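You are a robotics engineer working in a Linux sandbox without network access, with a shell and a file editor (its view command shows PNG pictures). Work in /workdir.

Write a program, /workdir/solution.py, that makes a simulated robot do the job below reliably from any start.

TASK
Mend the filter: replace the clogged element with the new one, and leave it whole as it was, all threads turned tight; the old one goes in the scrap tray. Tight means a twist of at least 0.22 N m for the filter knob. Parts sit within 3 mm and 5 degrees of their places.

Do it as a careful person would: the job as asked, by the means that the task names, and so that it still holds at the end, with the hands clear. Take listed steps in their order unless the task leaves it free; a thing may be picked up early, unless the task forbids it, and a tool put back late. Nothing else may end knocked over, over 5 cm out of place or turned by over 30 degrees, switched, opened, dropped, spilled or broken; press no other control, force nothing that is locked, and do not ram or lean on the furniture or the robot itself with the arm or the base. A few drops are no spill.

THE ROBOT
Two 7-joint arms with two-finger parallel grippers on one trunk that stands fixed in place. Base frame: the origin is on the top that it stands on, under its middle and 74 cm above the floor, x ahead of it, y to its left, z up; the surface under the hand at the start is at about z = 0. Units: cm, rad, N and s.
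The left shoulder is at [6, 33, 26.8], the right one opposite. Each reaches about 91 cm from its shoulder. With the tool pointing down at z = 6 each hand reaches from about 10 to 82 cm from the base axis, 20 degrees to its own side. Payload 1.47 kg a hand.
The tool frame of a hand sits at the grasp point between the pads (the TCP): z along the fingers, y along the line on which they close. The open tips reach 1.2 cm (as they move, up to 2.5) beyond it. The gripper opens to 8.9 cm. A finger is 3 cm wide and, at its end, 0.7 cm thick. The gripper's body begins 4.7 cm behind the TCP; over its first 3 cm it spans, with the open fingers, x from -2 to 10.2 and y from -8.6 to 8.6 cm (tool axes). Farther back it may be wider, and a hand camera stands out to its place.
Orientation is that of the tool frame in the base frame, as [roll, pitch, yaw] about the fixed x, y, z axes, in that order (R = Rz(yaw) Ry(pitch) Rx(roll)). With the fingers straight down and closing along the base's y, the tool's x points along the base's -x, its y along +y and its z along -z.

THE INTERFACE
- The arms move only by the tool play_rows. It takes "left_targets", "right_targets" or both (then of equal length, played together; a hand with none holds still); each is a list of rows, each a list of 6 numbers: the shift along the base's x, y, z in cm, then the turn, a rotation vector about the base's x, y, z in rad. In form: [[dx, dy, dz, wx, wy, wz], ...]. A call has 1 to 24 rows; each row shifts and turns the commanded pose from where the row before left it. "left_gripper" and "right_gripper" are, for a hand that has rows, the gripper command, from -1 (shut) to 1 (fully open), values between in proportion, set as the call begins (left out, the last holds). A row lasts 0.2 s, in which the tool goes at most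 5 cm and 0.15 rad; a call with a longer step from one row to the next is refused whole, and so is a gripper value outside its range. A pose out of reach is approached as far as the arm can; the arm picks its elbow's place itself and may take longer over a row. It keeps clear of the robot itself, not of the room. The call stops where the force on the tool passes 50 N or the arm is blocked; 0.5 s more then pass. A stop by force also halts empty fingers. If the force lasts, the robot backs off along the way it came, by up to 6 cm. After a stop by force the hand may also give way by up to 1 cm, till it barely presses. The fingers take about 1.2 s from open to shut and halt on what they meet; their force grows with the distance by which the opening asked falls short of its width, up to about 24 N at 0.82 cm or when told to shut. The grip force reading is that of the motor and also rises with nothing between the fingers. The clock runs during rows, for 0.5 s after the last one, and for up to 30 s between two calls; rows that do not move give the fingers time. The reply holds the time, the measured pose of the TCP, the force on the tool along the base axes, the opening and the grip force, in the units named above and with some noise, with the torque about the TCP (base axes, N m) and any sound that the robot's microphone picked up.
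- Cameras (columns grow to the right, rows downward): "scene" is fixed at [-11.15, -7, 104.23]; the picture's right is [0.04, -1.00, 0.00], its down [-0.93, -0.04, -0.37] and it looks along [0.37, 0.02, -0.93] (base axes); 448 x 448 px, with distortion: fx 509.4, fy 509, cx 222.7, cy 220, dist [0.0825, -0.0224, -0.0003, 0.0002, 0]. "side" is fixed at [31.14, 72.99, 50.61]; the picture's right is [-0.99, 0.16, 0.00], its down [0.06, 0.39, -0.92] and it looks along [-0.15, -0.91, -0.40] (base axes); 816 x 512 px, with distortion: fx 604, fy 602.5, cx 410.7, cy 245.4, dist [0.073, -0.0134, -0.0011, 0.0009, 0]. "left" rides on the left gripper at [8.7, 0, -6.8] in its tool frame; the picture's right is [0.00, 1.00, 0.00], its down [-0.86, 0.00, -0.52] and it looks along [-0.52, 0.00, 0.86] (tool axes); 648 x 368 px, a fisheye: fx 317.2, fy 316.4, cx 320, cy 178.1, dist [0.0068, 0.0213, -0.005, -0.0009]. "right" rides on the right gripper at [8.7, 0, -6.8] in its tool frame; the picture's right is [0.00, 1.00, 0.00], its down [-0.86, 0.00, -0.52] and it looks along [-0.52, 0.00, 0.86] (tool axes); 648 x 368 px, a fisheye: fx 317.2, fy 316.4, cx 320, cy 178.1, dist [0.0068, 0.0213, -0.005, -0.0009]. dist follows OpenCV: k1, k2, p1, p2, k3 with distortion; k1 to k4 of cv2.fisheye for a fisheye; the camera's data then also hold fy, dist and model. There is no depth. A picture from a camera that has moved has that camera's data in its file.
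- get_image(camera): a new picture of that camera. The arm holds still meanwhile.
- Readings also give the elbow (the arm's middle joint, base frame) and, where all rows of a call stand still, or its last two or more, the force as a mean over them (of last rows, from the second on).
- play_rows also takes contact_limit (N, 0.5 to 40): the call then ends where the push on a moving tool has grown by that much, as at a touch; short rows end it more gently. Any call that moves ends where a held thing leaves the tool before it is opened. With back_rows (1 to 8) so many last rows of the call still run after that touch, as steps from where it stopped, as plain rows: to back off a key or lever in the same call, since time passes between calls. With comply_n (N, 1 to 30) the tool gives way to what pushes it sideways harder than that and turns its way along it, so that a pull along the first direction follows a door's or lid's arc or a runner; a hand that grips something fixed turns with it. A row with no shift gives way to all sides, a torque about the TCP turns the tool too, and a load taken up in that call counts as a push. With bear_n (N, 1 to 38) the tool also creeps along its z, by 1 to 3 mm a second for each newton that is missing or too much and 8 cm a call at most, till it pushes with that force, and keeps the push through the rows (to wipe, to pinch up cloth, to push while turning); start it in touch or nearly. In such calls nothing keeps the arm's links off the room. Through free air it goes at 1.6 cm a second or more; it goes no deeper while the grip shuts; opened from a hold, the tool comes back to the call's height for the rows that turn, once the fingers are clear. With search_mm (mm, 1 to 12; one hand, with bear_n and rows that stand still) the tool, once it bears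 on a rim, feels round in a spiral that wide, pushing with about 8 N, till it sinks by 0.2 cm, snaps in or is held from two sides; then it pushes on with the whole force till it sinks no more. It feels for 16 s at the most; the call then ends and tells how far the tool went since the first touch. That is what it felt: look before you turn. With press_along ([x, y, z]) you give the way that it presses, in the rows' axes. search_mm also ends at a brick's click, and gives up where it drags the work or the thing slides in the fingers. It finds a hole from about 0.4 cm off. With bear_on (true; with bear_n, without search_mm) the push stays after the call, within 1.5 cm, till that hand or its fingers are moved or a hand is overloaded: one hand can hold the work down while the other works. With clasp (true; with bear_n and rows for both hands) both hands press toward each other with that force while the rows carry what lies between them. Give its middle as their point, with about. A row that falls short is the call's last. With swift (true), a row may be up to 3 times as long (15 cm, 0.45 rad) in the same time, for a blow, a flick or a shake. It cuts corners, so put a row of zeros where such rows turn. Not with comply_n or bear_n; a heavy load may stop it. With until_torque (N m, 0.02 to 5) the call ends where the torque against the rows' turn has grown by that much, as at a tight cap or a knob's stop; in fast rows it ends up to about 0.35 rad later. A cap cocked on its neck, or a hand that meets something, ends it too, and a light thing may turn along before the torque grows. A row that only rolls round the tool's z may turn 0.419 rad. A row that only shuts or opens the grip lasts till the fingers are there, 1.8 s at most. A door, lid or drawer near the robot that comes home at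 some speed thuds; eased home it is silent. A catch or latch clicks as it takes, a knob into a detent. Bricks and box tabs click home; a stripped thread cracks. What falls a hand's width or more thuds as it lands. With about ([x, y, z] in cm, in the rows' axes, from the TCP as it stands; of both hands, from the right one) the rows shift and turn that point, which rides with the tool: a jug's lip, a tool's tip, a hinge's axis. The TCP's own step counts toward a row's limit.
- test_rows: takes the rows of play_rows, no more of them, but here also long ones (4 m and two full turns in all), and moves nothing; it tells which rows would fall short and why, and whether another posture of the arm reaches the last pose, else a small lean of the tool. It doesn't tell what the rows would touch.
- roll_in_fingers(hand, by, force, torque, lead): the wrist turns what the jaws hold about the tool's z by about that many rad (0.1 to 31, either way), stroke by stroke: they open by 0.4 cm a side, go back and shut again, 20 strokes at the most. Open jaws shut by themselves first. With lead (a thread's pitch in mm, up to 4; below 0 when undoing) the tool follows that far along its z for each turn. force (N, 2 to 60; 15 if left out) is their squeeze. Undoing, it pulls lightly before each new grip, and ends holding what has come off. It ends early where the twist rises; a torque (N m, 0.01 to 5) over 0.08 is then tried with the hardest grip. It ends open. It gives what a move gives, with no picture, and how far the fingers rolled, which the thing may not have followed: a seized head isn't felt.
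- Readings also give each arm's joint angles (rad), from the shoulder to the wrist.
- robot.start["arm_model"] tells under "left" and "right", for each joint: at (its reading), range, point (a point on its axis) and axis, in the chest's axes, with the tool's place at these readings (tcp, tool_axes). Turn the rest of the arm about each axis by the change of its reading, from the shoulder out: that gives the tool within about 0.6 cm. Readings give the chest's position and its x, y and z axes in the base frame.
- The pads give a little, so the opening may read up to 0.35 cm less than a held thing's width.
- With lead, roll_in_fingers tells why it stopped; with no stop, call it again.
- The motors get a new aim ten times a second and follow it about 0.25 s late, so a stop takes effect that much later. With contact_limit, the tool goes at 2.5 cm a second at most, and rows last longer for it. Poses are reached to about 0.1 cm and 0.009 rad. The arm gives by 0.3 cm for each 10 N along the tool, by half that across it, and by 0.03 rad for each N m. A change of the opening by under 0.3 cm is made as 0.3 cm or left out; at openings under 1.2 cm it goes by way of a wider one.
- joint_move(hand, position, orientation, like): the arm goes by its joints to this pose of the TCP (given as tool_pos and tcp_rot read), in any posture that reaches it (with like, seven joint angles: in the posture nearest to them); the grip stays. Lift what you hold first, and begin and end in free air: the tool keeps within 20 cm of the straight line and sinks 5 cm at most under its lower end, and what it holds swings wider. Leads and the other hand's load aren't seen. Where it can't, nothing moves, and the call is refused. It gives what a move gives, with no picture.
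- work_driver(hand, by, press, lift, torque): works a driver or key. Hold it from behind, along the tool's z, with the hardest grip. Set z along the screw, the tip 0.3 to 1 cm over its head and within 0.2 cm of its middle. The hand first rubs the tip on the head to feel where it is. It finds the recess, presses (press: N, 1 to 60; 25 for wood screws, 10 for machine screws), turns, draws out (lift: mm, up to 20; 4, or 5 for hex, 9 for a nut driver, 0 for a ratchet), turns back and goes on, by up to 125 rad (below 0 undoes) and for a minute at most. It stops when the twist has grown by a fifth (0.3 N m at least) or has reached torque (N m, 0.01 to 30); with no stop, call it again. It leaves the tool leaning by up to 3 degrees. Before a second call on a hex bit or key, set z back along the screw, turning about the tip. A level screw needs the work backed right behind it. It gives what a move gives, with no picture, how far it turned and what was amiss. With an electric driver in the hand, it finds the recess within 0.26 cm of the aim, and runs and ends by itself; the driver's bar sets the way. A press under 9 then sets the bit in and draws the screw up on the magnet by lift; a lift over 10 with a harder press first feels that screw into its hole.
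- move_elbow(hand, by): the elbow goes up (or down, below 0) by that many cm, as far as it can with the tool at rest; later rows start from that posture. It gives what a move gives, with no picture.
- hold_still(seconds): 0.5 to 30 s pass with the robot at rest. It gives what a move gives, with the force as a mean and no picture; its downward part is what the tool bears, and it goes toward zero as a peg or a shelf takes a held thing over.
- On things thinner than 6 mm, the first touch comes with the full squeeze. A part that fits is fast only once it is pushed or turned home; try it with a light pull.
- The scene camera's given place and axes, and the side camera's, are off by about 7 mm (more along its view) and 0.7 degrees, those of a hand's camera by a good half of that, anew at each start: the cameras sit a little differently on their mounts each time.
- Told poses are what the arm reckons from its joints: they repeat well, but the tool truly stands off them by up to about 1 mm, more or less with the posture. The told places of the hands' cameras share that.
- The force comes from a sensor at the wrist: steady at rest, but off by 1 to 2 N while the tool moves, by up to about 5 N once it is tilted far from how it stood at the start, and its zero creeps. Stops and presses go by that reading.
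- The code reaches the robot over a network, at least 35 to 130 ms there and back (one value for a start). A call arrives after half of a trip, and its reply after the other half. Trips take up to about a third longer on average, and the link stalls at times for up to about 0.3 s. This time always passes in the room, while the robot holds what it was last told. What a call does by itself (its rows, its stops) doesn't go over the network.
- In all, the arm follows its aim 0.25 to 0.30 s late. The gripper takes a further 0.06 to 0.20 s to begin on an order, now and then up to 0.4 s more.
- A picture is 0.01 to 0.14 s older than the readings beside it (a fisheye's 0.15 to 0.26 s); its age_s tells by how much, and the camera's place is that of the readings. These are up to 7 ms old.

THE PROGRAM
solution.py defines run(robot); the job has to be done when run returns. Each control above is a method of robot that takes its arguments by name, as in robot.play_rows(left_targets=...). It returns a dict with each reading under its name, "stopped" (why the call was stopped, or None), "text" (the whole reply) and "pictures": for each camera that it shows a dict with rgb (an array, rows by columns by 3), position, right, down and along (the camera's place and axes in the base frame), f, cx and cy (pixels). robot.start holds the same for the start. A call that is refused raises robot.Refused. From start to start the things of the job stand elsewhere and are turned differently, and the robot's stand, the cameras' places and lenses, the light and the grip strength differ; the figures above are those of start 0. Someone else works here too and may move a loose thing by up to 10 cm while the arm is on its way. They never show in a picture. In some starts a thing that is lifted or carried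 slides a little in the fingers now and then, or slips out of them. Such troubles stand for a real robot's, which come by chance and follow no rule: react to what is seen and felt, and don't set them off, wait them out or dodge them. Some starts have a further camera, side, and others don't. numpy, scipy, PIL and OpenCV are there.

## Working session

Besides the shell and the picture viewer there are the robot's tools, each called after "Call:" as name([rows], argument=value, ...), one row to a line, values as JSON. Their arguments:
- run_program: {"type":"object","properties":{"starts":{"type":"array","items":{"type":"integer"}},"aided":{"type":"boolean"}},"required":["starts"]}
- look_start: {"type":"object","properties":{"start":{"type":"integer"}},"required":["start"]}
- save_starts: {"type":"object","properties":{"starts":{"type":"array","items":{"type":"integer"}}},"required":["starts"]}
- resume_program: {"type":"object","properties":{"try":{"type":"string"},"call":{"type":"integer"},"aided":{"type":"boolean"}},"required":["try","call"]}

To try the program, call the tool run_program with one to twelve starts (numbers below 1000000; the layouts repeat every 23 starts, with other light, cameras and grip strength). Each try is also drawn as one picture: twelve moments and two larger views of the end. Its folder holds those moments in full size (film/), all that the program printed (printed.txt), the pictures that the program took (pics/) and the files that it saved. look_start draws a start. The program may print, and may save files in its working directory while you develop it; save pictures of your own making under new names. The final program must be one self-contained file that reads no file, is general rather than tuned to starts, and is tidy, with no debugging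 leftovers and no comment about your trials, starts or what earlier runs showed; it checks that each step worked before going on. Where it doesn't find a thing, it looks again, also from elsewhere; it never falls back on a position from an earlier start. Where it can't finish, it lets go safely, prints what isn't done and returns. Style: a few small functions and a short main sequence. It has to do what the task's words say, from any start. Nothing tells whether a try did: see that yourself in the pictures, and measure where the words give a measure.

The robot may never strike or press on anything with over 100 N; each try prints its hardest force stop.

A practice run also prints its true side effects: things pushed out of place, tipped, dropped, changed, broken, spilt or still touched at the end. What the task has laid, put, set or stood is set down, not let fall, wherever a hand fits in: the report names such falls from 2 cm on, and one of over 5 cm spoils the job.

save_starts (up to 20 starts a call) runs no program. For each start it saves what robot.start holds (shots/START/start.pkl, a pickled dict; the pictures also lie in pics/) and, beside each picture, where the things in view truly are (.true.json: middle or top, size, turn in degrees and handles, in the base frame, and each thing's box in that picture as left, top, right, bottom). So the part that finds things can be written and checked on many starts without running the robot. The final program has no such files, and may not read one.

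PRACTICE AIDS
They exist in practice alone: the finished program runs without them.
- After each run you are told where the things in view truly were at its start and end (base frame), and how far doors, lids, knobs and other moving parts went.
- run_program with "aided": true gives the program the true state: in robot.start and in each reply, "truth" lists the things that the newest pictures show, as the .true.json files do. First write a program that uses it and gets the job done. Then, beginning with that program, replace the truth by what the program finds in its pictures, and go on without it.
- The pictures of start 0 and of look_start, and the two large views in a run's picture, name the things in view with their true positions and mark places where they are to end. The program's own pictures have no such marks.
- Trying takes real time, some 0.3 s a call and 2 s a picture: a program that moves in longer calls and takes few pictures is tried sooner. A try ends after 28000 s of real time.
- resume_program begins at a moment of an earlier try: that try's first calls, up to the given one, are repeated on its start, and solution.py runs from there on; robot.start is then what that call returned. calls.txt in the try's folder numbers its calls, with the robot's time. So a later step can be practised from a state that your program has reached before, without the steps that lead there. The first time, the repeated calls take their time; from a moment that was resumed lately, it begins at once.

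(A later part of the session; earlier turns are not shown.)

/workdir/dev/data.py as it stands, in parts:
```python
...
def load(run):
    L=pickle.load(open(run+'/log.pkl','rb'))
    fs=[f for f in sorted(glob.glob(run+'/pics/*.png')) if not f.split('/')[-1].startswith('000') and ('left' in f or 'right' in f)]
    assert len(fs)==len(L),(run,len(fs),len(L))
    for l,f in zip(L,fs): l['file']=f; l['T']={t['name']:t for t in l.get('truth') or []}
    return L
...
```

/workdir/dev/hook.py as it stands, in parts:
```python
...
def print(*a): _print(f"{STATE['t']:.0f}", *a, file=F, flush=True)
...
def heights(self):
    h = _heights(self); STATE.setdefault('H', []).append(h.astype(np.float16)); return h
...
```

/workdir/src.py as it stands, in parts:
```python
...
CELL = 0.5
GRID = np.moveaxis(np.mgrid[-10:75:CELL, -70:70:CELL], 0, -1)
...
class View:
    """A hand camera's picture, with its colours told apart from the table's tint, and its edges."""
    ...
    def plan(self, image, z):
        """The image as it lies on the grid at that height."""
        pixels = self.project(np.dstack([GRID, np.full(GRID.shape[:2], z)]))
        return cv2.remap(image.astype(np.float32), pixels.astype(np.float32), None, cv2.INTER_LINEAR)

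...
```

```bash
cd /workdir && cat dev/hook.py dev/build.py dev/mont.py dev/data.py; ls runs | tail -20; ls runs/019_start0
```

```text
# ======== dev hook (never in the final program) ========
import pickle, time, traceback
np.set_printoptions(suppress=True, precision=2, linewidth=200)
LOG, TRUTH, STATE = [], {}, dict(t=0, tag='')
NAMES = {KNOB: 'filter knob', HOOD: 'filter hood', PLATE: 'hold-down plate', NEW: 'new element', OLD: 'clogged element'}
_print, F = print, None
def print(*a): _print(f"{STATE['t']:.0f}", *a, file=F, flush=True)
def note(r):
    STATE['t'] = r.get('t', STATE['t'])
    for t in r.get('truth') or []: TRUTH[t['name']] = t
    extra = [l for l in r['text'].split('\n') if not l.startswith(('t:', 'left_', 'right_', 'chest', 'taken', 'head', 'truth')) and 'joints allow' not in l and 'as was asked' not in l]
    if extra: print('   >>', [e[:110] for e in extra])
class Spy:
    def __init__(s, robot): s.robot, s.start, s.Refused, s.tests = robot, robot.start, robot.Refused, 0
    def play_rows(s, **k):
        r = s.robot.play_rows(**k); note(r); return r
    def test_rows(s, **k):
        s.tests += 1; return s.robot.test_rows(**k)
    def get_image(s, camera):
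        r = s.robot.get_image(camera=camera)
        for t in r.get('truth') or []: TRUTH[t['name']] = t
        LOG.append(dict(tag=STATE['tag'], t=STATE['t'], side=camera, pic={k: v for k, v in r['pictures'][camera].items() if k != 'rgb'}, truth=r.get('truth')))
        return r
def truth(part):
    t = TRUTH.get(NAMES[part]); return t and f"truth {t['centre']} yaw {t['yaw']} tilt {t['tilt']}"
def spy(cls, name, after):
    inner = getattr(cls, name)
    def outer(self, *a, **k):
        old = STATE['tag']; STATE['tag'] = name + ''.join(' ' + x.name for x in a if isinstance(x, Part)); t0 = time.process_time()
        try: r = inner(self, *a, **k)
        finally: tag, STATE['tag'] = STATE['tag'], old
        text = after(self, a, r)
        if text: print(tag, text, f'cpu {time.process_time() - t0:.1f}' if time.process_time() - t0 > 2 else '')
        return r
    setattr(cls, name, outer)
def mid(part, pose):
    b = body(part, pose); return (b.min(0) + b.max(0)) / 2
def after_cal(j, a, r):
    LOG[-1]['cal'] = (a[0].error, a[0].tint); return f"{r[[0, 1, 3]]} error {a[0].error[:3]} {np.degrees(a[0].error[3:])} {truth(a[1])}"
spy(Job, 'calibrate', after_cal)
spy(Job, 'search', lambda j, a, r: f"{r} mid {mid(a[1], r)} {truth(a[1])}")
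spy(Job, 'confirm', lambda j, a, r: f"{r} shift {(r - a[2])[[0, 1, 3]]} {truth(a[1])}")
def after_choose(j, a, r):
    n, a[0].robot.tests = a[0].robot.tests, 0; return f"{a[1][r]} twist {a[0].polar(a[1][r])[3]:.2f} of {len(a[1])} tests {n}"
spy(Job, 'choose', after_choose)
spy(Job, 'take', lambda j, a, r: f"{r} held {a[0].held} at {a[0].pose}")
spy(Job, 'fit', lambda j, a, r: f"{r}")
spy(Job, 'screw_on', lambda j, a, r: f"{r} yaw {np.degrees(a[0].pose[3]):.0f} wing {np.degrees(j.wing):.0f}")
spy(Job, 'put_in_tray', lambda j, a, r: f"{r} {a[0].pose} {truth(OLD)} tray {TRUTH.get('scrap tray', {}).get('centre')}")
spy(Hand, 'touch', lambda h, a, r: f"{r} z {h.pose[2]:.2f} to {a[0][2]:.2f}")
spy(View, 'tray', lambda v, a, r: f"{r}")
_torque = torque
def torque(hand):
    STATE.setdefault('T', []).append(float(_torque(hand))); return STATE['T'][-1]
_heights = Job.heights
def heights(self):
    h = _heights(self); STATE.setdefault('H', []).append(h.astype(np.float16)); return h
Job.heights = heights
#INJECT
_run = run
def run(robot):
    global F
    F = open('log.txt', 'w')
    try: _run(Spy(robot))
    except Exception: print('CRASH', traceback.format_exc()); _print('CRASH')
    finally:
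        print('torques', np.array(STATE.get('T', [])[-8:]), len(STATE.get('T', [])) // 4); print('END')
        pickle.dump(LOG, open('log.pkl', 'wb')); np.savez_compressed('heights.npz', np.array(STATE.get('H', [])))
import sys
inject=open(sys.argv[1]).read() if len(sys.argv)>1 else ''
open('solution.py','w').write(open('src.py').read()+open('dev/hook.py').read().replace('#INJECT',inject))
import sys
from PIL import Image, ImageDraw
# usage: mont.py out cols scale files...  (file may be path@l,t,r,b)
out,cols,sc=sys.argv[1],int(sys.argv[2]),float(sys.argv[3])
ims=[]
for f in sys.argv[4:]:
    p,_,c=f.partition('@'); im=Image.open(p).convert('RGB')
    if c: im=im.crop(tuple(map(int,c.split(','))))
    im=im.resize((int(im.width*sc),int(im.height*sc)),Image.LANCZOS)
    ImageDraw.Draw(im).text((2,2),'/'.join(p.split('/')[-3::2]),fill=(255,255,0)); ims.append(im)
w=max(i.width for i in ims);h=max(i.height for i in ims)
W=Image.new('RGB',(w*cols,h*((len(ims)+cols-1)//cols)))
for k,i in enumerate(ims): W.paste(i,(w*(k%cols),h*(k//cols)))
W.save(out)
import pickle,glob,numpy as np
from PIL import Image
def load(run):
    L=pickle.load(open(run+'/log.pkl','rb'))
    fs=[f for f in sorted(glob.glob(run+'/pics/*.png')) if not f.split('/')[-1].startswith('000') and ('left' in f or 'right' in f)]
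    assert len(fs)==len(L),(run,len(fs),len(L))
    for l,f in zip(L,fs): l['file']=f; l['T']={t['name']:t for t in l.get('truth') or []}
    return L
def pic(l): return {**l['pic'],'rgb':np.array(Image.open(l['file']).convert('RGB'))}
RUNS=[r for r in sorted(glob.glob('runs/01[345]_*')) if r not in('runs/014_start6',)]
015_start16
015_start17
015_start19
015_start20
015_start21
015_start22
015_start3
015_start6
016_start1
017_start22
018_start0
018_start10
018_start13
018_start18
018_start2
018_start4
019_start0
019_start10
019_start2
019_start4
calls.txt
film
film.png
heights.npz
log.pkl
log.txt
pics
printed.txt
solution.py
```

```bash
cd /workdir && cat runs/019_start0/log.txt | cut -c1-220 | head -90; echo; tail -30 runs/019_start2/log.txt | cut -c1-200
```

```text
49 calibrate knob [22.31  0.07 -0.  ] error [-0.1  -0.34  0.62] [-0.45 -0.07 -0.02] truth [22.3, 0.0, 14.0] yaw -90.0 tilt 0 
49 choose [22.31  0.07 16.3  -1.57  0.  ] twist -0.46 of 4 tests 1 
204 take knob (True, np.float64(0.0)) held 1.32 at [22.35  0.07 17.07  0.46  0.  ] 
204 choose [  6.  -12.    3.8   5.5   0. ] twist 0.79 of 6432 tests 8 
220 touch True z 3.81 to 1.80 
224 choose [22.31  0.07 13.65  5.11  0.  ] twist -0.07 of 32 tests 1 
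234 take hood (True, np.float64(0.0)) held 3.32 at [22.3   0.04 13.62 -1.18 -0.  ] 
234 choose [30.   24.   10.25  5.89  0.  ] twist -0.03 of 5920 tests 1 
249 touch True z 10.22 to 8.25 
252 choose [22.31  0.07 11.8   5.11  0.  ] twist -0.07 of 32 tests 1 
262 take plate (True, np.float64(0.0)) held 2.05 at [22.39  0.07 11.86 -1.18  0.  ] 
262 choose [44.  26.   2.9  0.   0. ] twist 0.18 of 5280 tests 8 
272 The plate: something is in the way.
273 touch True z 13.35 to 2.00 
275    >> ['heard: thud']
295 search plate [44.07 26.47  0.    0.    0.    0.  ] mid [44.07 26.47  0.8 ] truth [44.2, 26.4, 0.8] yaw -24.0 tilt 0 cpu 2.4
295 choose [44.07 26.47  2.9   0.    0.  ] twist 0.17 of 32 tests 1 
300 The plate: it is no longer where it was.
320 search plate [44.12 26.42  0.    0.    0.    0.  ] mid [44.12 26.42  0.8 ] truth [44.2, 26.4, 0.8] yaw -24.0 tilt 0 cpu 3.0
320 choose [44.12 26.42  2.9   0.    0.  ] twist 0.17 of 32 tests 1 
327 The plate: it is no longer where it was.
347 search plate [44.17 26.41  0.    0.    0.    0.  ] mid [44.17 26.41  0.8 ] truth [44.2, 26.4, 0.8] yaw -24.0 tilt 0 cpu 2.8
347 choose [44.17 26.41  2.9   0.    0.  ] twist 0.17 of 32 tests 1 
354 The plate: it is no longer where it was.
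375 search plate [44.32 26.51  0.    0.    0.    0.  ] mid [44.32 26.51  0.8 ] truth [44.2, 26.4, 0.8] yaw -24.0 tilt 0 cpu 2.7
375 choose [44.32 26.51  2.9   0.    0.  ] twist 0.17 of 32 tests 1 
380 The plate: it is no longer where it was.
401 search plate [44.07 26.4   0.    0.    0.    0.  ] mid [44.07 26.4   0.8 ] truth [44.2, 26.4, 0.8] yaw -24.0 tilt 0 cpu 2.1
401 choose [44.07 26.4   2.9   0.    0.  ] twist 0.17 of 32 tests 1 
406 The plate: it is no longer where it was.
426 search plate [44.11 26.55  0.    0.    0.    0.  ] mid [44.11 26.55  0.8 ] truth [44.2, 26.4, 0.8] yaw -24.0 tilt 0 cpu 2.1
426 choose [44.11 26.55  2.9   0.    0.  ] twist 0.17 of 32 tests 1 
432 The plate: it is no longer where it was.
452 search plate [44.1  26.39  0.    0.    0.    0.  ] mid [44.1  26.39  0.8 ] truth [44.2, 26.4, 0.8] yaw -24.0 tilt 0 cpu 2.8
452 choose [44.1  26.39  2.9   0.    0.  ] twist 0.17 of 32 tests 1 
458 The plate: it is no longer where it was.
460 Stopped: the plate could not be brought to its place. Not done: open filter, scrap old element, fit new element, close filter.
463 torques [] 0
463 END

436 confirm new element [35.7  -0.95  0.    0.    0.    0.  ] shift [-0.31 -0.12  0.  ] truth [35.8, -0.8, 2.8] yaw 97.0 tilt 0 
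444 confirm new element [35.8  -0.67  0.    0.    0.    0.  ] shift [0.1  0.29 0.  ] truth [35.8, -0.8, 2.8] yaw 97.0 tilt 0 
447 take new element (True, np.float64(0.0)) held 5.4 at [35.81 -0.64  5.47 -1.18  0.  ] 
447 choose [22.31 -4.93  8.8   5.11  0.  ] twist -0.01 of 16 tests 1 
469 touch True z 9.60 to 8.20 
487    >> ['the left tool went since the first touch: [0.02, 0.04, 0.07]']
490 fit new element True 
490 choose [26.  18.   2.9  5.5  0. ] twist -0.14 of 32 tests 1 
492 confirm plate [26.03 17.9   0.    7.07  0.    0.  ] shift [ 0.03 -0.1   0.  ] truth [26.1, 17.9, 0.8] yaw -67.0 tilt 0 
501 confirm plate [26.04 18.01  0.    7.07  0.    0.  ] shift [0.01 0.11 0.  ] truth [26.1, 17.9, 0.8] yaw -67.0 tilt 0 
504 take plate (True, np.float64(0.0)) held 2.05 at [26.05 17.96  2.89 -0.79  0.01] 
504 choose [22.31 -4.93 11.8   5.11  0.  ] twist -0.01 of 16 tests 1 
520 touch True z 11.81 to 11.20 
524 fit plate True 
524 choose [ 6.    8.   10.25  4.71  0.  ] twist 0.00 of 32 tests 1 
526 confirm hood [5.86 7.88 0.   6.28 0.   0.  ] shift [-0.14 -0.12  0.  ] truth [6.0, 7.9, 4.5] yaw -113.0 tilt 0 
532 confirm hood [6.04 8.01 0.   6.28 0.   0.  ] shift [0.18 0.13 0.  ] truth [6.0, 7.9, 4.5] yaw -113.0 tilt 0 
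534 take hood (True, np.float64(0.0)) held 3.32 at [ 6.09  8.03 10.27 -1.57  0.  ] 
534 choose [22.31 -4.93 13.65  5.11  0.  ] twist -0.01 of 16 tests 1 
557 touch True z 13.69 to 13.05 
560 fit hood True 
560 choose [  6.  -12.    3.8   5.5   0. ] twist 0.79 of 4 tests 1 
562 confirm knob [  5.9  -12.13   0.     7.07   0.     0.  ] shift [-0.1  -0.13  0.  ] truth [6.0, -12.0, 1.5] yaw 135.0 tilt 0 
571 confirm knob [  5.98 -11.93   0.     7.06   0.     0.  ] shift [ 0.08  0.2  -0.01] truth [6.0, -12.0, 1.5] yaw 135.0 tilt 0 
574 take knob (True, np.float64(0.0)) held 1.32 at [  6.08 -11.94   3.83  -0.79  -0.01] 
586 touch True z 16.95 to 16.30 
696    >> ['stopped in row 6 (left hand): the torque grew by the amount asked; the commanded pose is now the measured one']
747 screw_on knob True yaw -91 wing 180 
752 torques [0.37 0.31 0.23 0.27 0.54 0.44 0.3  0.41] 12
752 END
```

```bash
cd /workdir && cat > dev/hmap.py <<'E'
import sys,numpy as np,cv2
from PIL import Image
out=sys.argv[1]; ims=[]
for a in sys.argv[2:]:
    r,_,i=a.partition('@'); H=np.load(r+'/heights.npz')['arr_0'].astype(float); h=H[int(i or 0)]
    im=cv2.applyColorMap((np.sqrt(h/30)*255).astype(np.uint8),cv2.COLORMAP_VIRIDIS)[::-1,::-1,::-1]
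    im=cv2.resize(np.ascontiguousarray(im),None,fx=2,fy=2,interpolation=cv2.INTER_NEAREST)
    for x in range(0,71,10):
        for y in range(-60,61,10):
            cv2.circle(im,(int((70-y)*4),int((75-x)*4)),2 if x==0 or y==0 else 1,(255,255,255),-1)
    cv2.putText(im,a,(2,12),0,0.4,(255,0,0)); ims.append(im)
while len(ims)%2: ims.append(ims[0]*0)
Image.fromarray(np.vstack([np.hstack(ims[i:i+2]) for i in range(0,len(ims),2)])).save(out)
E
python dev/hmap.py v/h.png runs/019_start0@1 runs/019_start10@1 runs/019_start2@1 runs/019_start4@1
```

```text
(no output)
```

View /workdir/v/h.png

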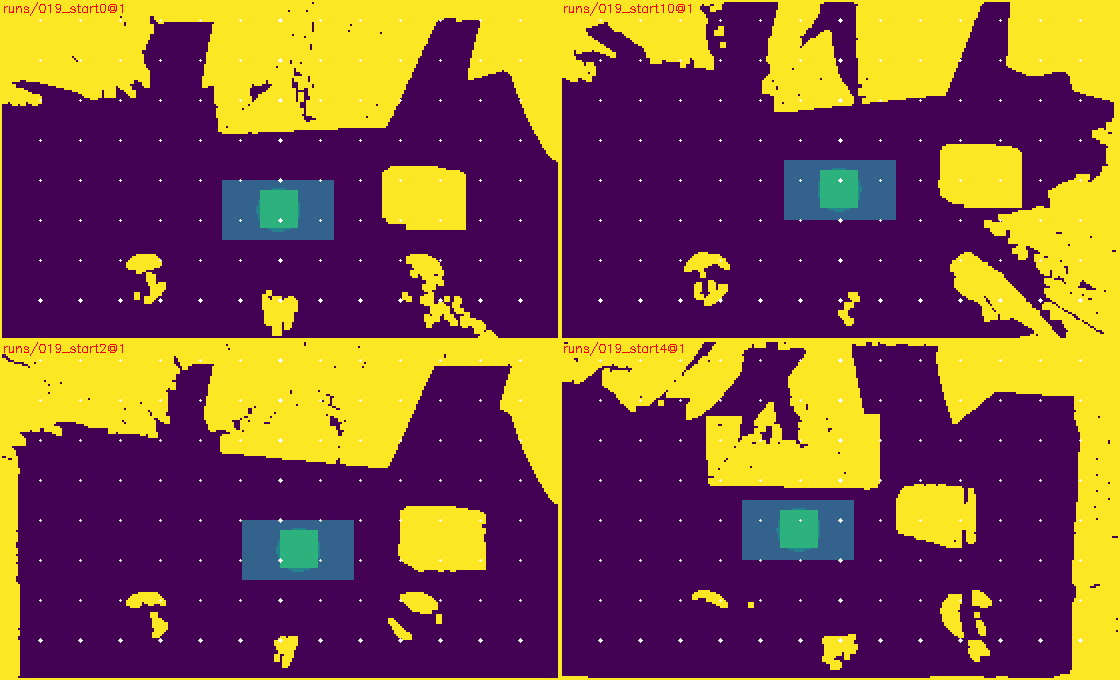

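View /workdir/runs/019_start0/film.png

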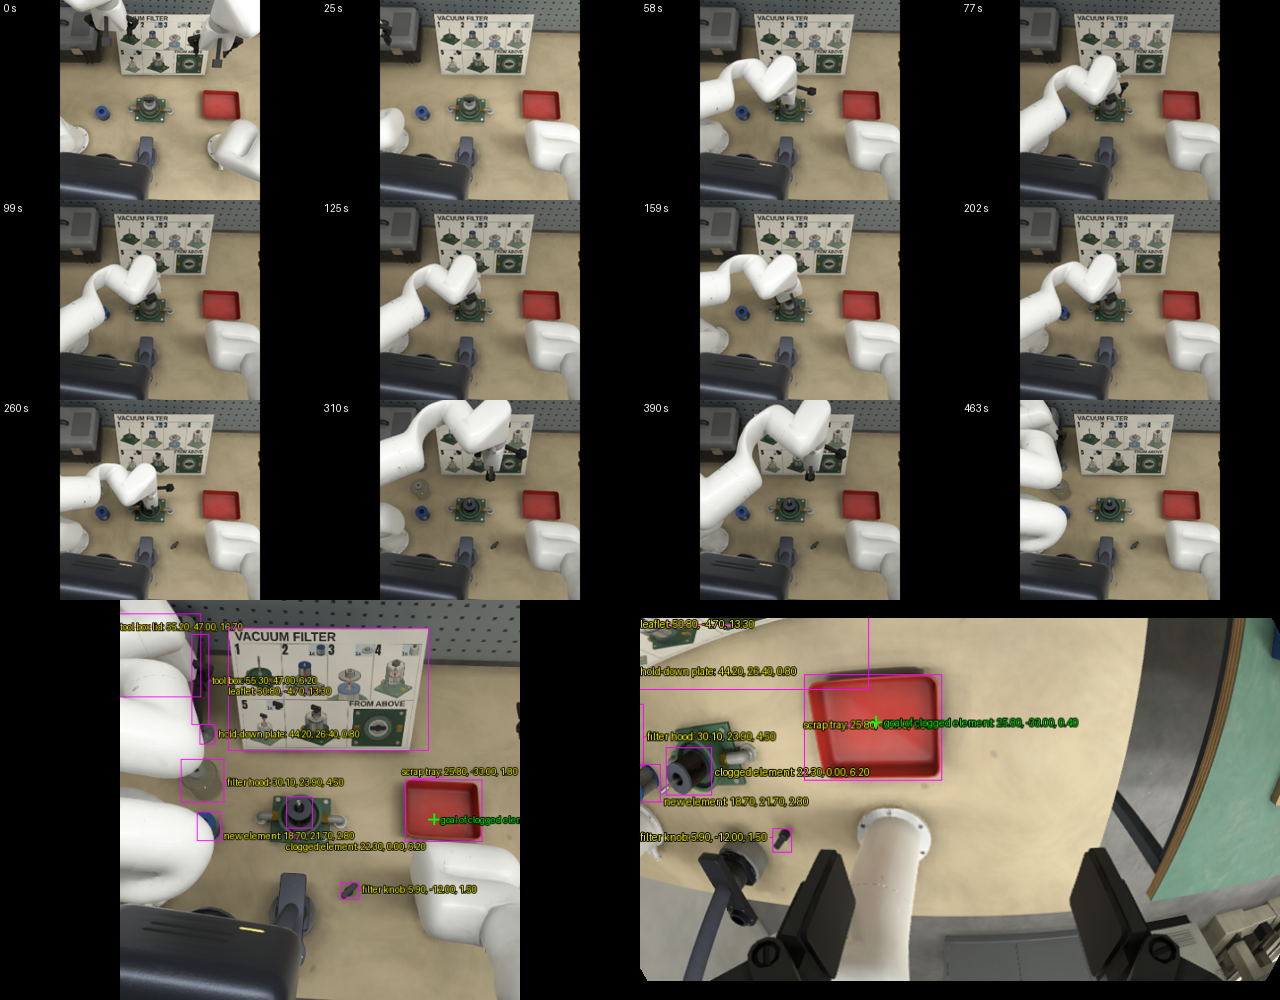

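```bash
cd /workdir && cat > dev/bare.py <<'E'
import sys; sys.path[:0]=['.','dev']
from src import *; from data import *
L=load(sys.argv[1]); tint=None; ims=[]
for l in L[:10]:
    v=View(pic(l),np.zeros(6),tint); tint=v.tint
    m=v.masks['table']; im=v.picture['rgb'].copy(); im[m]=im[m]//2+np.array([0,100,0],np.uint8); ims.append(im)
    b=v.plan(m,0)>0.9
    c=l['T'].get('new element'); 
    if c: i,j=((np.array(c['centre'][:2])-GRID[0,0])/CELL).astype(int); print(l['file'],b[i-4:i+5,j-4:j+5].mean())
Image.fromarray(np.vstack([np.hstack(ims[i:i+2]) for i in range(0,8,2)])).save('v/b.png')
print({k:(t['centre'],t.get('size'),t.get('yaw')) for l in L[:6] for k,t in l['T'].items()})
E
python dev/bare.py runs/019_start0
```

```text
runs/019_start0/pics/007_left.png 0.14814814814814814
runs/019_start0/pics/009_left.png 0.18518518518518517
runs/019_start0/pics/012_left.png 0.024691358024691357
runs/019_start0/pics/014_left.png 0.13580246913580246
runs/019_start0/pics/017_left.png 0.2962962962962963
runs/019_start0/pics/019_left.png 0.38271604938271603
runs/019_start0/pics/022_left.png 0.13580246913580246
runs/019_start0/pics/025_left.png 0.12345679012345678
runs/019_start0/pics/031_left.png 0.08641975308641975
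runs/019_start0/pics/034_left.png 0.07407407407407407Traceback (most recent call last):
  File "/workdir/dev/bare.py", line 11, in <module>
    print({k:(t['centre'],t.get('size'),t.get('yaw')) for l in L[:6] for k,t in l['T'].items()})
              ~^^^^^^^^^^
KeyError: 'centre'
```

View /workdir/v/b.png

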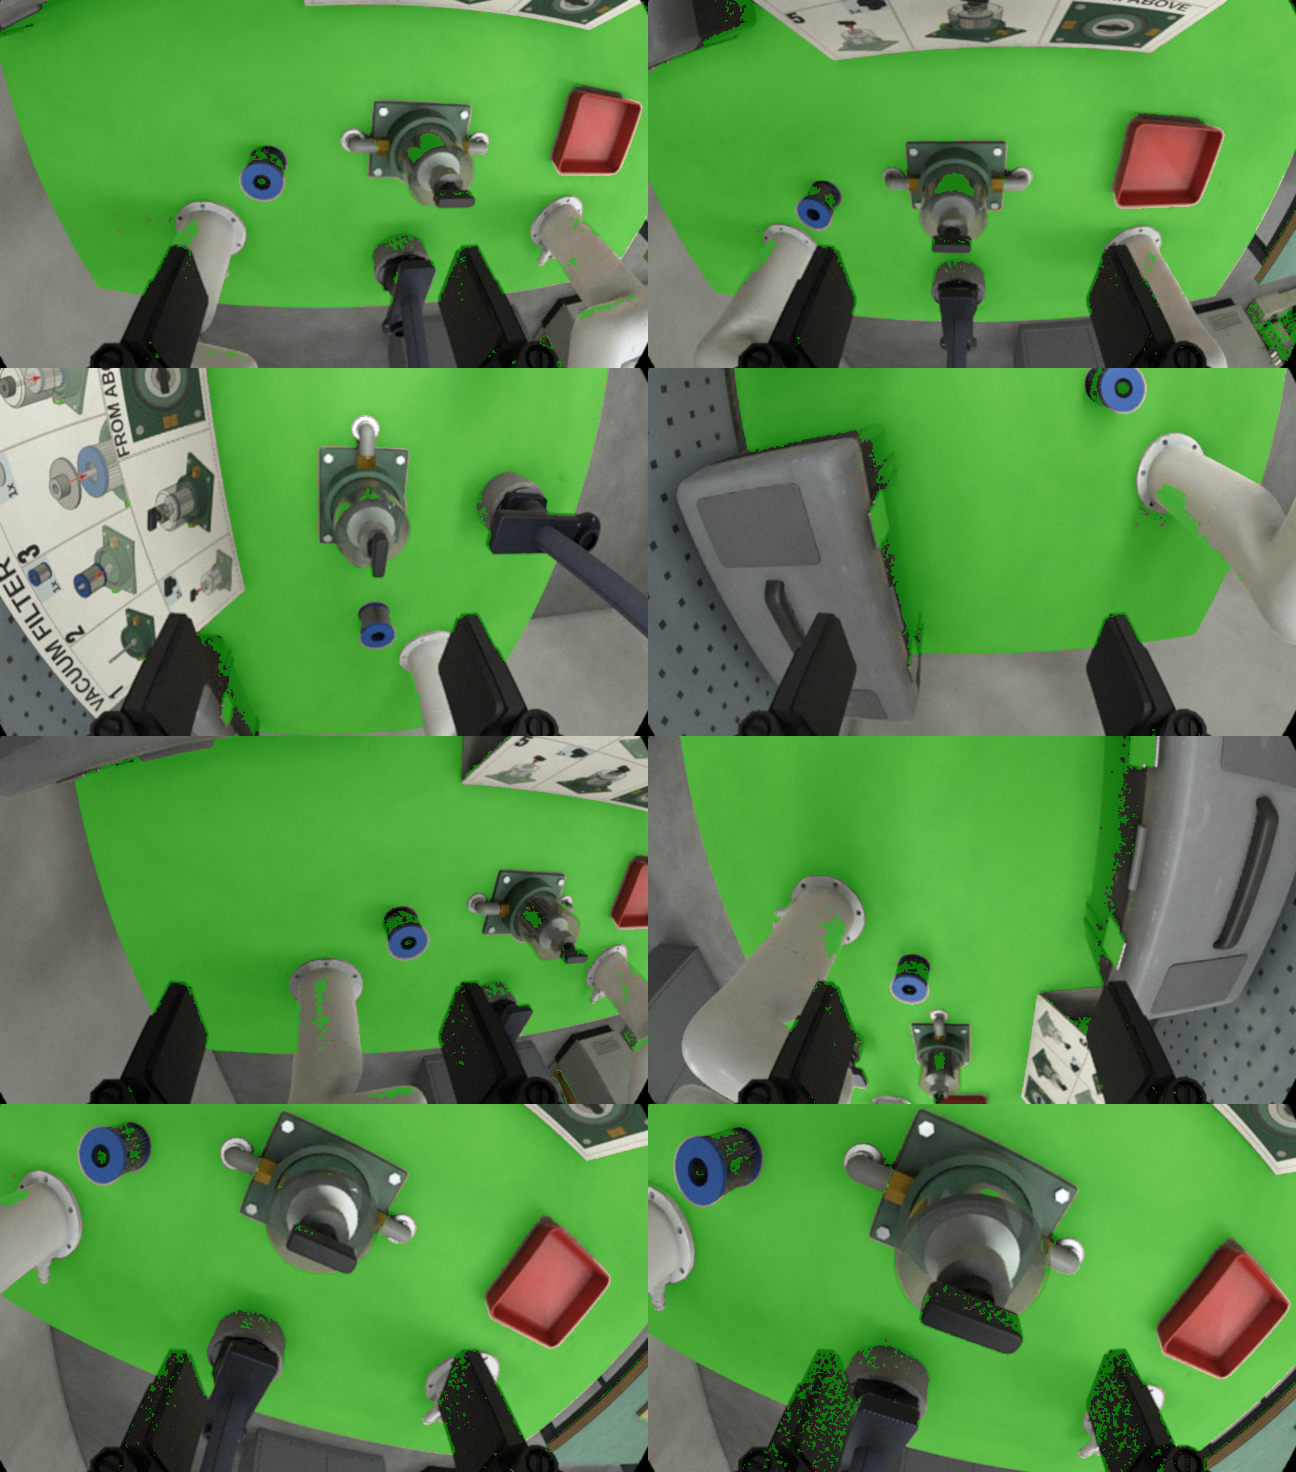

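```bash
cd /workdir && cat > dev/bare2.py <<'E'
import sys; sys.path[:0]=['.','dev']
from src import *; from data import *
ims=[]
for run in sys.argv[1:]:
    L=load(run); tint=None; cnt=0
    for l in L[:10]:
        v=View(pic(l),np.zeros(6),tint); tint=v.tint
        rgb=v.picture['rgb'].astype(np.float32); light=np.log(cv2.GaussianBlur(rgb,(0,0),1)+5).mean(2); m=v.masks['table']; light-=np.median(light[m])
        m=ndimage.binary_erosion(m&(light>-0.5),iterations=2)
        cnt=cnt+(v.plan(m,0)>0.9)
    im=cv2.applyColorMap((np.minimum(cnt,3)*80).astype(np.uint8),cv2.COLORMAP_VIRIDIS)[::-1,::-1,::-1]
    im=cv2.resize(np.ascontiguousarray(im),None,fx=2,fy=2,interpolation=cv2.INTER_NEAREST)
    for x in range(0,71,10):
        for y in range(-60,61,10): cv2.circle(im,(int((70-y)*4),int((75-x)*4)),2 if x==0 or y==0 else 1,(255,255,255),-1)
    ims.append(im)
    print({k:(t.get('centre'),t.get('size'),t.get('yaw')) for l in L[:6] for k,t in l['T'].items() if k in('tool box','tool box lid','leaflet','new element')})
Image.fromarray(np.vstack([np.hstack(ims[i:i+2]) for i in range(0,len(ims),2)])).save('v/b.png')
E
python dev/bare2.py runs/019_start{0,10,2,4}; cat runs/019_start10/log.txt | cut -c1-200 | head -70
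```

```text
{'new element': ([18.7, 21.7, 2.8], [5.6, 5.6, 5.5], -18.0), 'leaflet': ([50.8, -4.7, 13.3], [42.0, 19.3, 26.5], -87.0), 'tool box lid': ([55.2, 47.0, 16.7], None, None), 'tool box': ([55.3, 47.0, 6.2], [40.0, 20.8, 12.3], -87.0)}
{'new element': ([14.9, 10.6, 2.8], [5.6, 5.6, 5.5], -162.0), 'leaflet': ([57.5, -4.0, 13.3], [42.0, 19.3, 26.5], -84.0), 'tool box lid': ([60.2, 47.0, 16.7], None, None), 'tool box': ([60.3, 47.0, 6.2], [40.0, 20.8, 12.3], -87.0)}
{'new element': ([35.8, -0.8, 2.8], [5.6, 5.6, 5.5], 97.0), 'leaflet': ([53.9, -7.1, 13.3], [42.0, 19.3, 26.5], -96.0), 'tool box lid': ([55.2, 42.0, 16.7], None, None), 'tool box': ([55.3, 42.0, 6.2], [40.0, 20.8, 12.3], -87.0)}
{'new element': ([10.3, 22.1, 2.8], [5.6, 5.6, 5.5], 82.0), 'leaflet': ([46.8, 11.5, 13.3], [42.0, 19.3, 26.5], -91.0), 'tool box lid': ([60.2, 57.0, 16.7], None, None), 'tool box': ([60.3, 57.0, 6.2], [40.0, 20.8, 12.3], -87.0)}
47 calibrate knob [27.31 -0.05  0.  ] error [0.09 0.09 0.03] [-0.12 -0.08 -0.06] truth [27.3, 0.0, 14.0] yaw -90.0 tilt 0 
47 choose [27.31 -0.05 16.3  -1.57  0.  ] twist -0.57 of 4 tests 1 
197 take knob (True, np.float64(0.0)) held 1.28 at [27.27 -0.06 17.06  0.57  0.  ] 
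197 choose [10.    2.    3.8   4.71  0.  ] twist -0.13 of 8512 tests 1 
214 touch True z 3.89 to 1.80 
218 choose [27.31 -0.05 13.65  5.11  0.  ] twist -0.18 of 32 tests 1 
228 take hood (True, np.float64(0.0)) held 3.33 at [27.38 -0.05 13.73 -1.18 -0.01] 
228 choose [ 10.   -10.    10.25   5.11   0.  ] twist 0.30 of 7952 tests 2 
241 touch True z 10.37 to 8.25 
244 choose [27.31 -0.05 11.8   5.11  0.  ] twist -0.18 of 32 tests 1 
254 take plate (True, np.float64(0.0)) held 2.03 at [27.36 -0.09 11.78 -1.19  0.01] 
254 choose [30.   24.    2.9   5.89  0.  ] twist -0.03 of 7232 tests 1 
263    >> ['stopped in row 5 (left hand): the held thing left the tool; the commanded pose is now the measured one']
263 The plate: it slipped out of the fingers.
286 search plate [29.8  23.99  0.    0.    0.    0.  ] mid [29.8  23.99  0.8 ] truth [29.9, 24.1, 0.8] yaw -46.0 tilt 0 cpu 2.8
286 choose [29.8  23.99  2.9   5.89  0.  ] twist -0.03 of 32 tests 1 
292 confirm plate [29.97 23.91  0.    0.    0.    0.  ] shift [ 0.16 -0.08  0.  ] truth [29.9, 24.1, 0.8] yaw -46.0 tilt 0 
301 confirm plate [29.93 24.03  0.    0.    0.    0.  ] shift [-0.04  0.12  0.  ] truth [29.9, 24.1, 0.8] yaw -46.0 tilt 0 
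304 take plate (True, np.float64(0.0)) held 2.03 at [29.92 24.08  2.94 -0.39 -0.  ] cpu 3.0
304 choose [30.   24.    2.9   5.89  0.  ] twist -0.03 of 7488 tests 1 
318 touch True z 2.96 to 0.90 
344 calibrate old element [27.26  0.14 -0.03] error [0.38 0.12 0.69] [-0.01 -0.79 -0.1 ] truth [27.3, 0.0, 6.2] yaw -90.0 tilt 0 
344 choose [27.31 -0.05  8.8   1.18  0.  ] twist 0.18 of 32 tests 1 
357 take old element (True, np.float64(0.0)) held 5.57 at [27.32  0.02  8.81  1.18 -0.  ] 
361 tray [ 30.5 -33. ] 
364 tray [ 30.5 -33. ] 
374 touch True z 5.83 to 3.80 
378 tray [ 30.5 -33. ] 
378 put_in_tray old element True [ 30.55 -32.99  23.98   0.     0.  ] truth [30.6, -33.0, 3.2] yaw -158.0 tilt 0 tray [30.8, -33.0, 1.8] 
400 search new element [15.05 10.35  0.    0.    0.    0.  ] mid [15.05 10.35  2.75] truth [14.9, 10.6, 2.8] yaw -162.0 tilt 0 
400 choose [15.05 10.35  5.4   5.11  0.  ] twist 0.01 of 32 tests 1 
406 confirm new element [14.92 10.42  0.    0.    0.    0.  ] shift [-0.13  0.07  0.  ] truth [14.9, 10.6, 2.8] yaw -162.0 tilt 0 
414 confirm new element [14.9  10.55  0.    0.    0.    0.  ] shift [-0.02  0.13  0.  ] truth [14.9, 10.6, 2.8] yaw -162.0 tilt 0 
417 take new element (True, np.float64(0.0)) held 5.57 at [14.87 10.51  5.44 -1.18 -0.01] 
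417 choose [27.31 -0.05  8.8   5.11  0.  ] twist -0.18 of 16 tests 1 
441 touch True z 8.86 to 8.20 
444 fit new element True 
444 choose [30.   24.    2.9   5.89  0.  ] twist -0.03 of 32 tests 1 
446 confirm plate [30.14 24.01  0.    7.46  0.    0.  ] shift [0.14 0.01 0.  ] truth [30.0, 24.1, 0.8] yaw -46.0 tilt 0 
455 The plate: it is no longer where it was.
475 search plate [23.39 19.    0.    0.    0.    0.  ] mid [23.39 19.    0.8 ] truth [23.3, 19.1, 0.8] yaw -46.0 tilt 0 cpu 2.8
475 choose [23.39 19.    2.9   5.11  0.  ] twist -0.50 of 32 tests 1 
483 confirm plate [23.4  18.96  0.    0.    0.    0.  ] shift [ 0.01 -0.04  0.  ] truth [23.3, 19.1, 0.8] yaw -46.0 tilt 0 
492 confirm plate [23.33 19.09  0.    0.    0.    0.  ] shift [-0.07  0.13  0.  ] truth [23.3, 19.1, 0.8] yaw -46.0 tilt 0 
494 take plate (True, np.float64(0.0)) held 2.03 at [23.33 19.14  2.98 -1.18 -0.01] cpu 3.0
494 choose [27.31 -0.05 11.8   5.11  0.  ] twist -0.18 of 16 tests 1 
506 touch True z 16.14 to 11.20 
513    >> ['the left tool went since the first touch: [-0.09, 0.14, -4.27]', 'stopped in row 2 (left hand): it sank and bears again, or is held from two sides; the commanded pose is now th']
516 fit plate True 
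516 choose [ 10.   -10.    10.25   4.71   0.  ] twist -0.09 of 32 tests 1 
518 confirm hood [  9.98 -10.05   0.     6.68   0.     0.  ] shift [-0.02 -0.05  0.  ] truth [10.0, -9.9, 4.5] yaw -90.0 tilt 0 
524 confirm hood [10.04 -9.93  0.    6.68  0.    0.  ] shift [0.06 0.12 0.  ] truth [10.0, -9.9, 4.5] yaw -90.0 tilt 0 
526 take hood (True, np.float64(0.0)) held 3.6 at [10.04 -9.94 10.22 -1.57  0.  ] 
526 choose [27.31 -0.05 13.65  5.11  0.  ] twist -0.18 of 16 tests 1 
545 touch True z 16.17 to 13.05 
564    >> ['the left tool went since the first touch: [-0.14, 0.05, -0.03]']
568 fit hood True 
568 The knob: it is out of reach.
589 search knob [27.31 -0.05 12.5   0.    0.    0.  ] mid [27.31 -0.05 14.  ] truth [10.0, 2.0, 1.5] yaw 90.0 tilt 0 cpu 7.6
589 choose [27.31 -0.05 16.3  -1.57  0.  ] twist -0.57 of 4 tests 3 
608 The knob: the fingers missed it.
632 search knob [27.31 -0.05 12.5   0.    0.    0.  ] mid [27.31 -0.05 14.  ] truth [10.0, 2.0, 1.5] yaw 90.0 tilt 0 cpu 7.9
632 choose [27.31 -0.05 16.3  -1.57  0.  ] twist -0.57 of 4 tests 1 
652 The knob: the fingers missed it.
674 search knob [27.31 -0.05 12.5   0.    0.    0.  ] mid [27.31 -0.05 14.  ] truth [10.0, 2.0, 1.5] yaw 90.0 tilt 0 cpu 7.9
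674 choose [27.31 -0.05 16.3  -1.57  0.  ] twist -0.57 of 4 tests 1 
694 The knob: the fingers missed it.
715 search knob [27.61  8.99  0.   -0.02  0.    0.  ] mid [27.61  8.99  1.5 ] truth [10.0, 2.0, 1.5] yaw 90.0 tilt 0 cpu 8.0
715 choose [27.61  8.99  3.8   1.55  0.  ] twist 2.39 of 4 tests 1 
728 The knob: it is no longer where it was.
```

View /workdir/v/b.png

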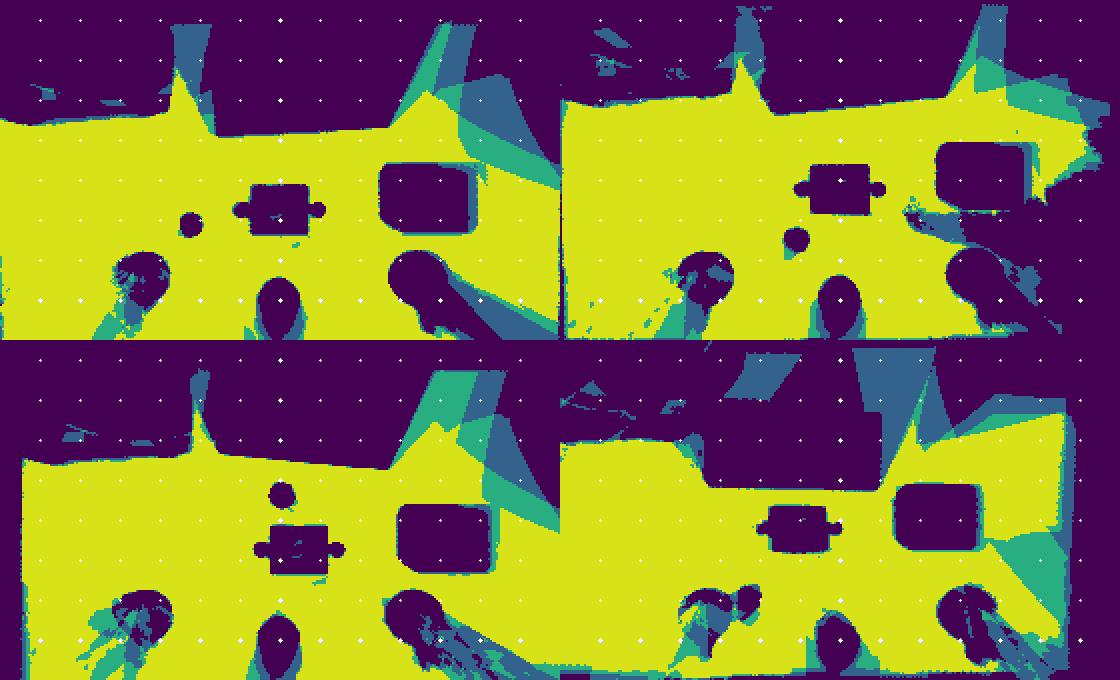

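```bash
cd /workdir && python - <<'E'
import sys; sys.path[:0]=['.','dev']
from data import *
L=load('runs/019_start0'); f=[l['file'] for l in L if l['tag'].startswith('confirm')][:2]
L=load('runs/019_start10'); g=[l['file'] for l in L if l['tag'].startswith('search knob')][:6]
import subprocess; subprocess.run(['python','dev/mont.py','v/m.png','2','1',*f,*g])
E
```

```text
(no output)
```

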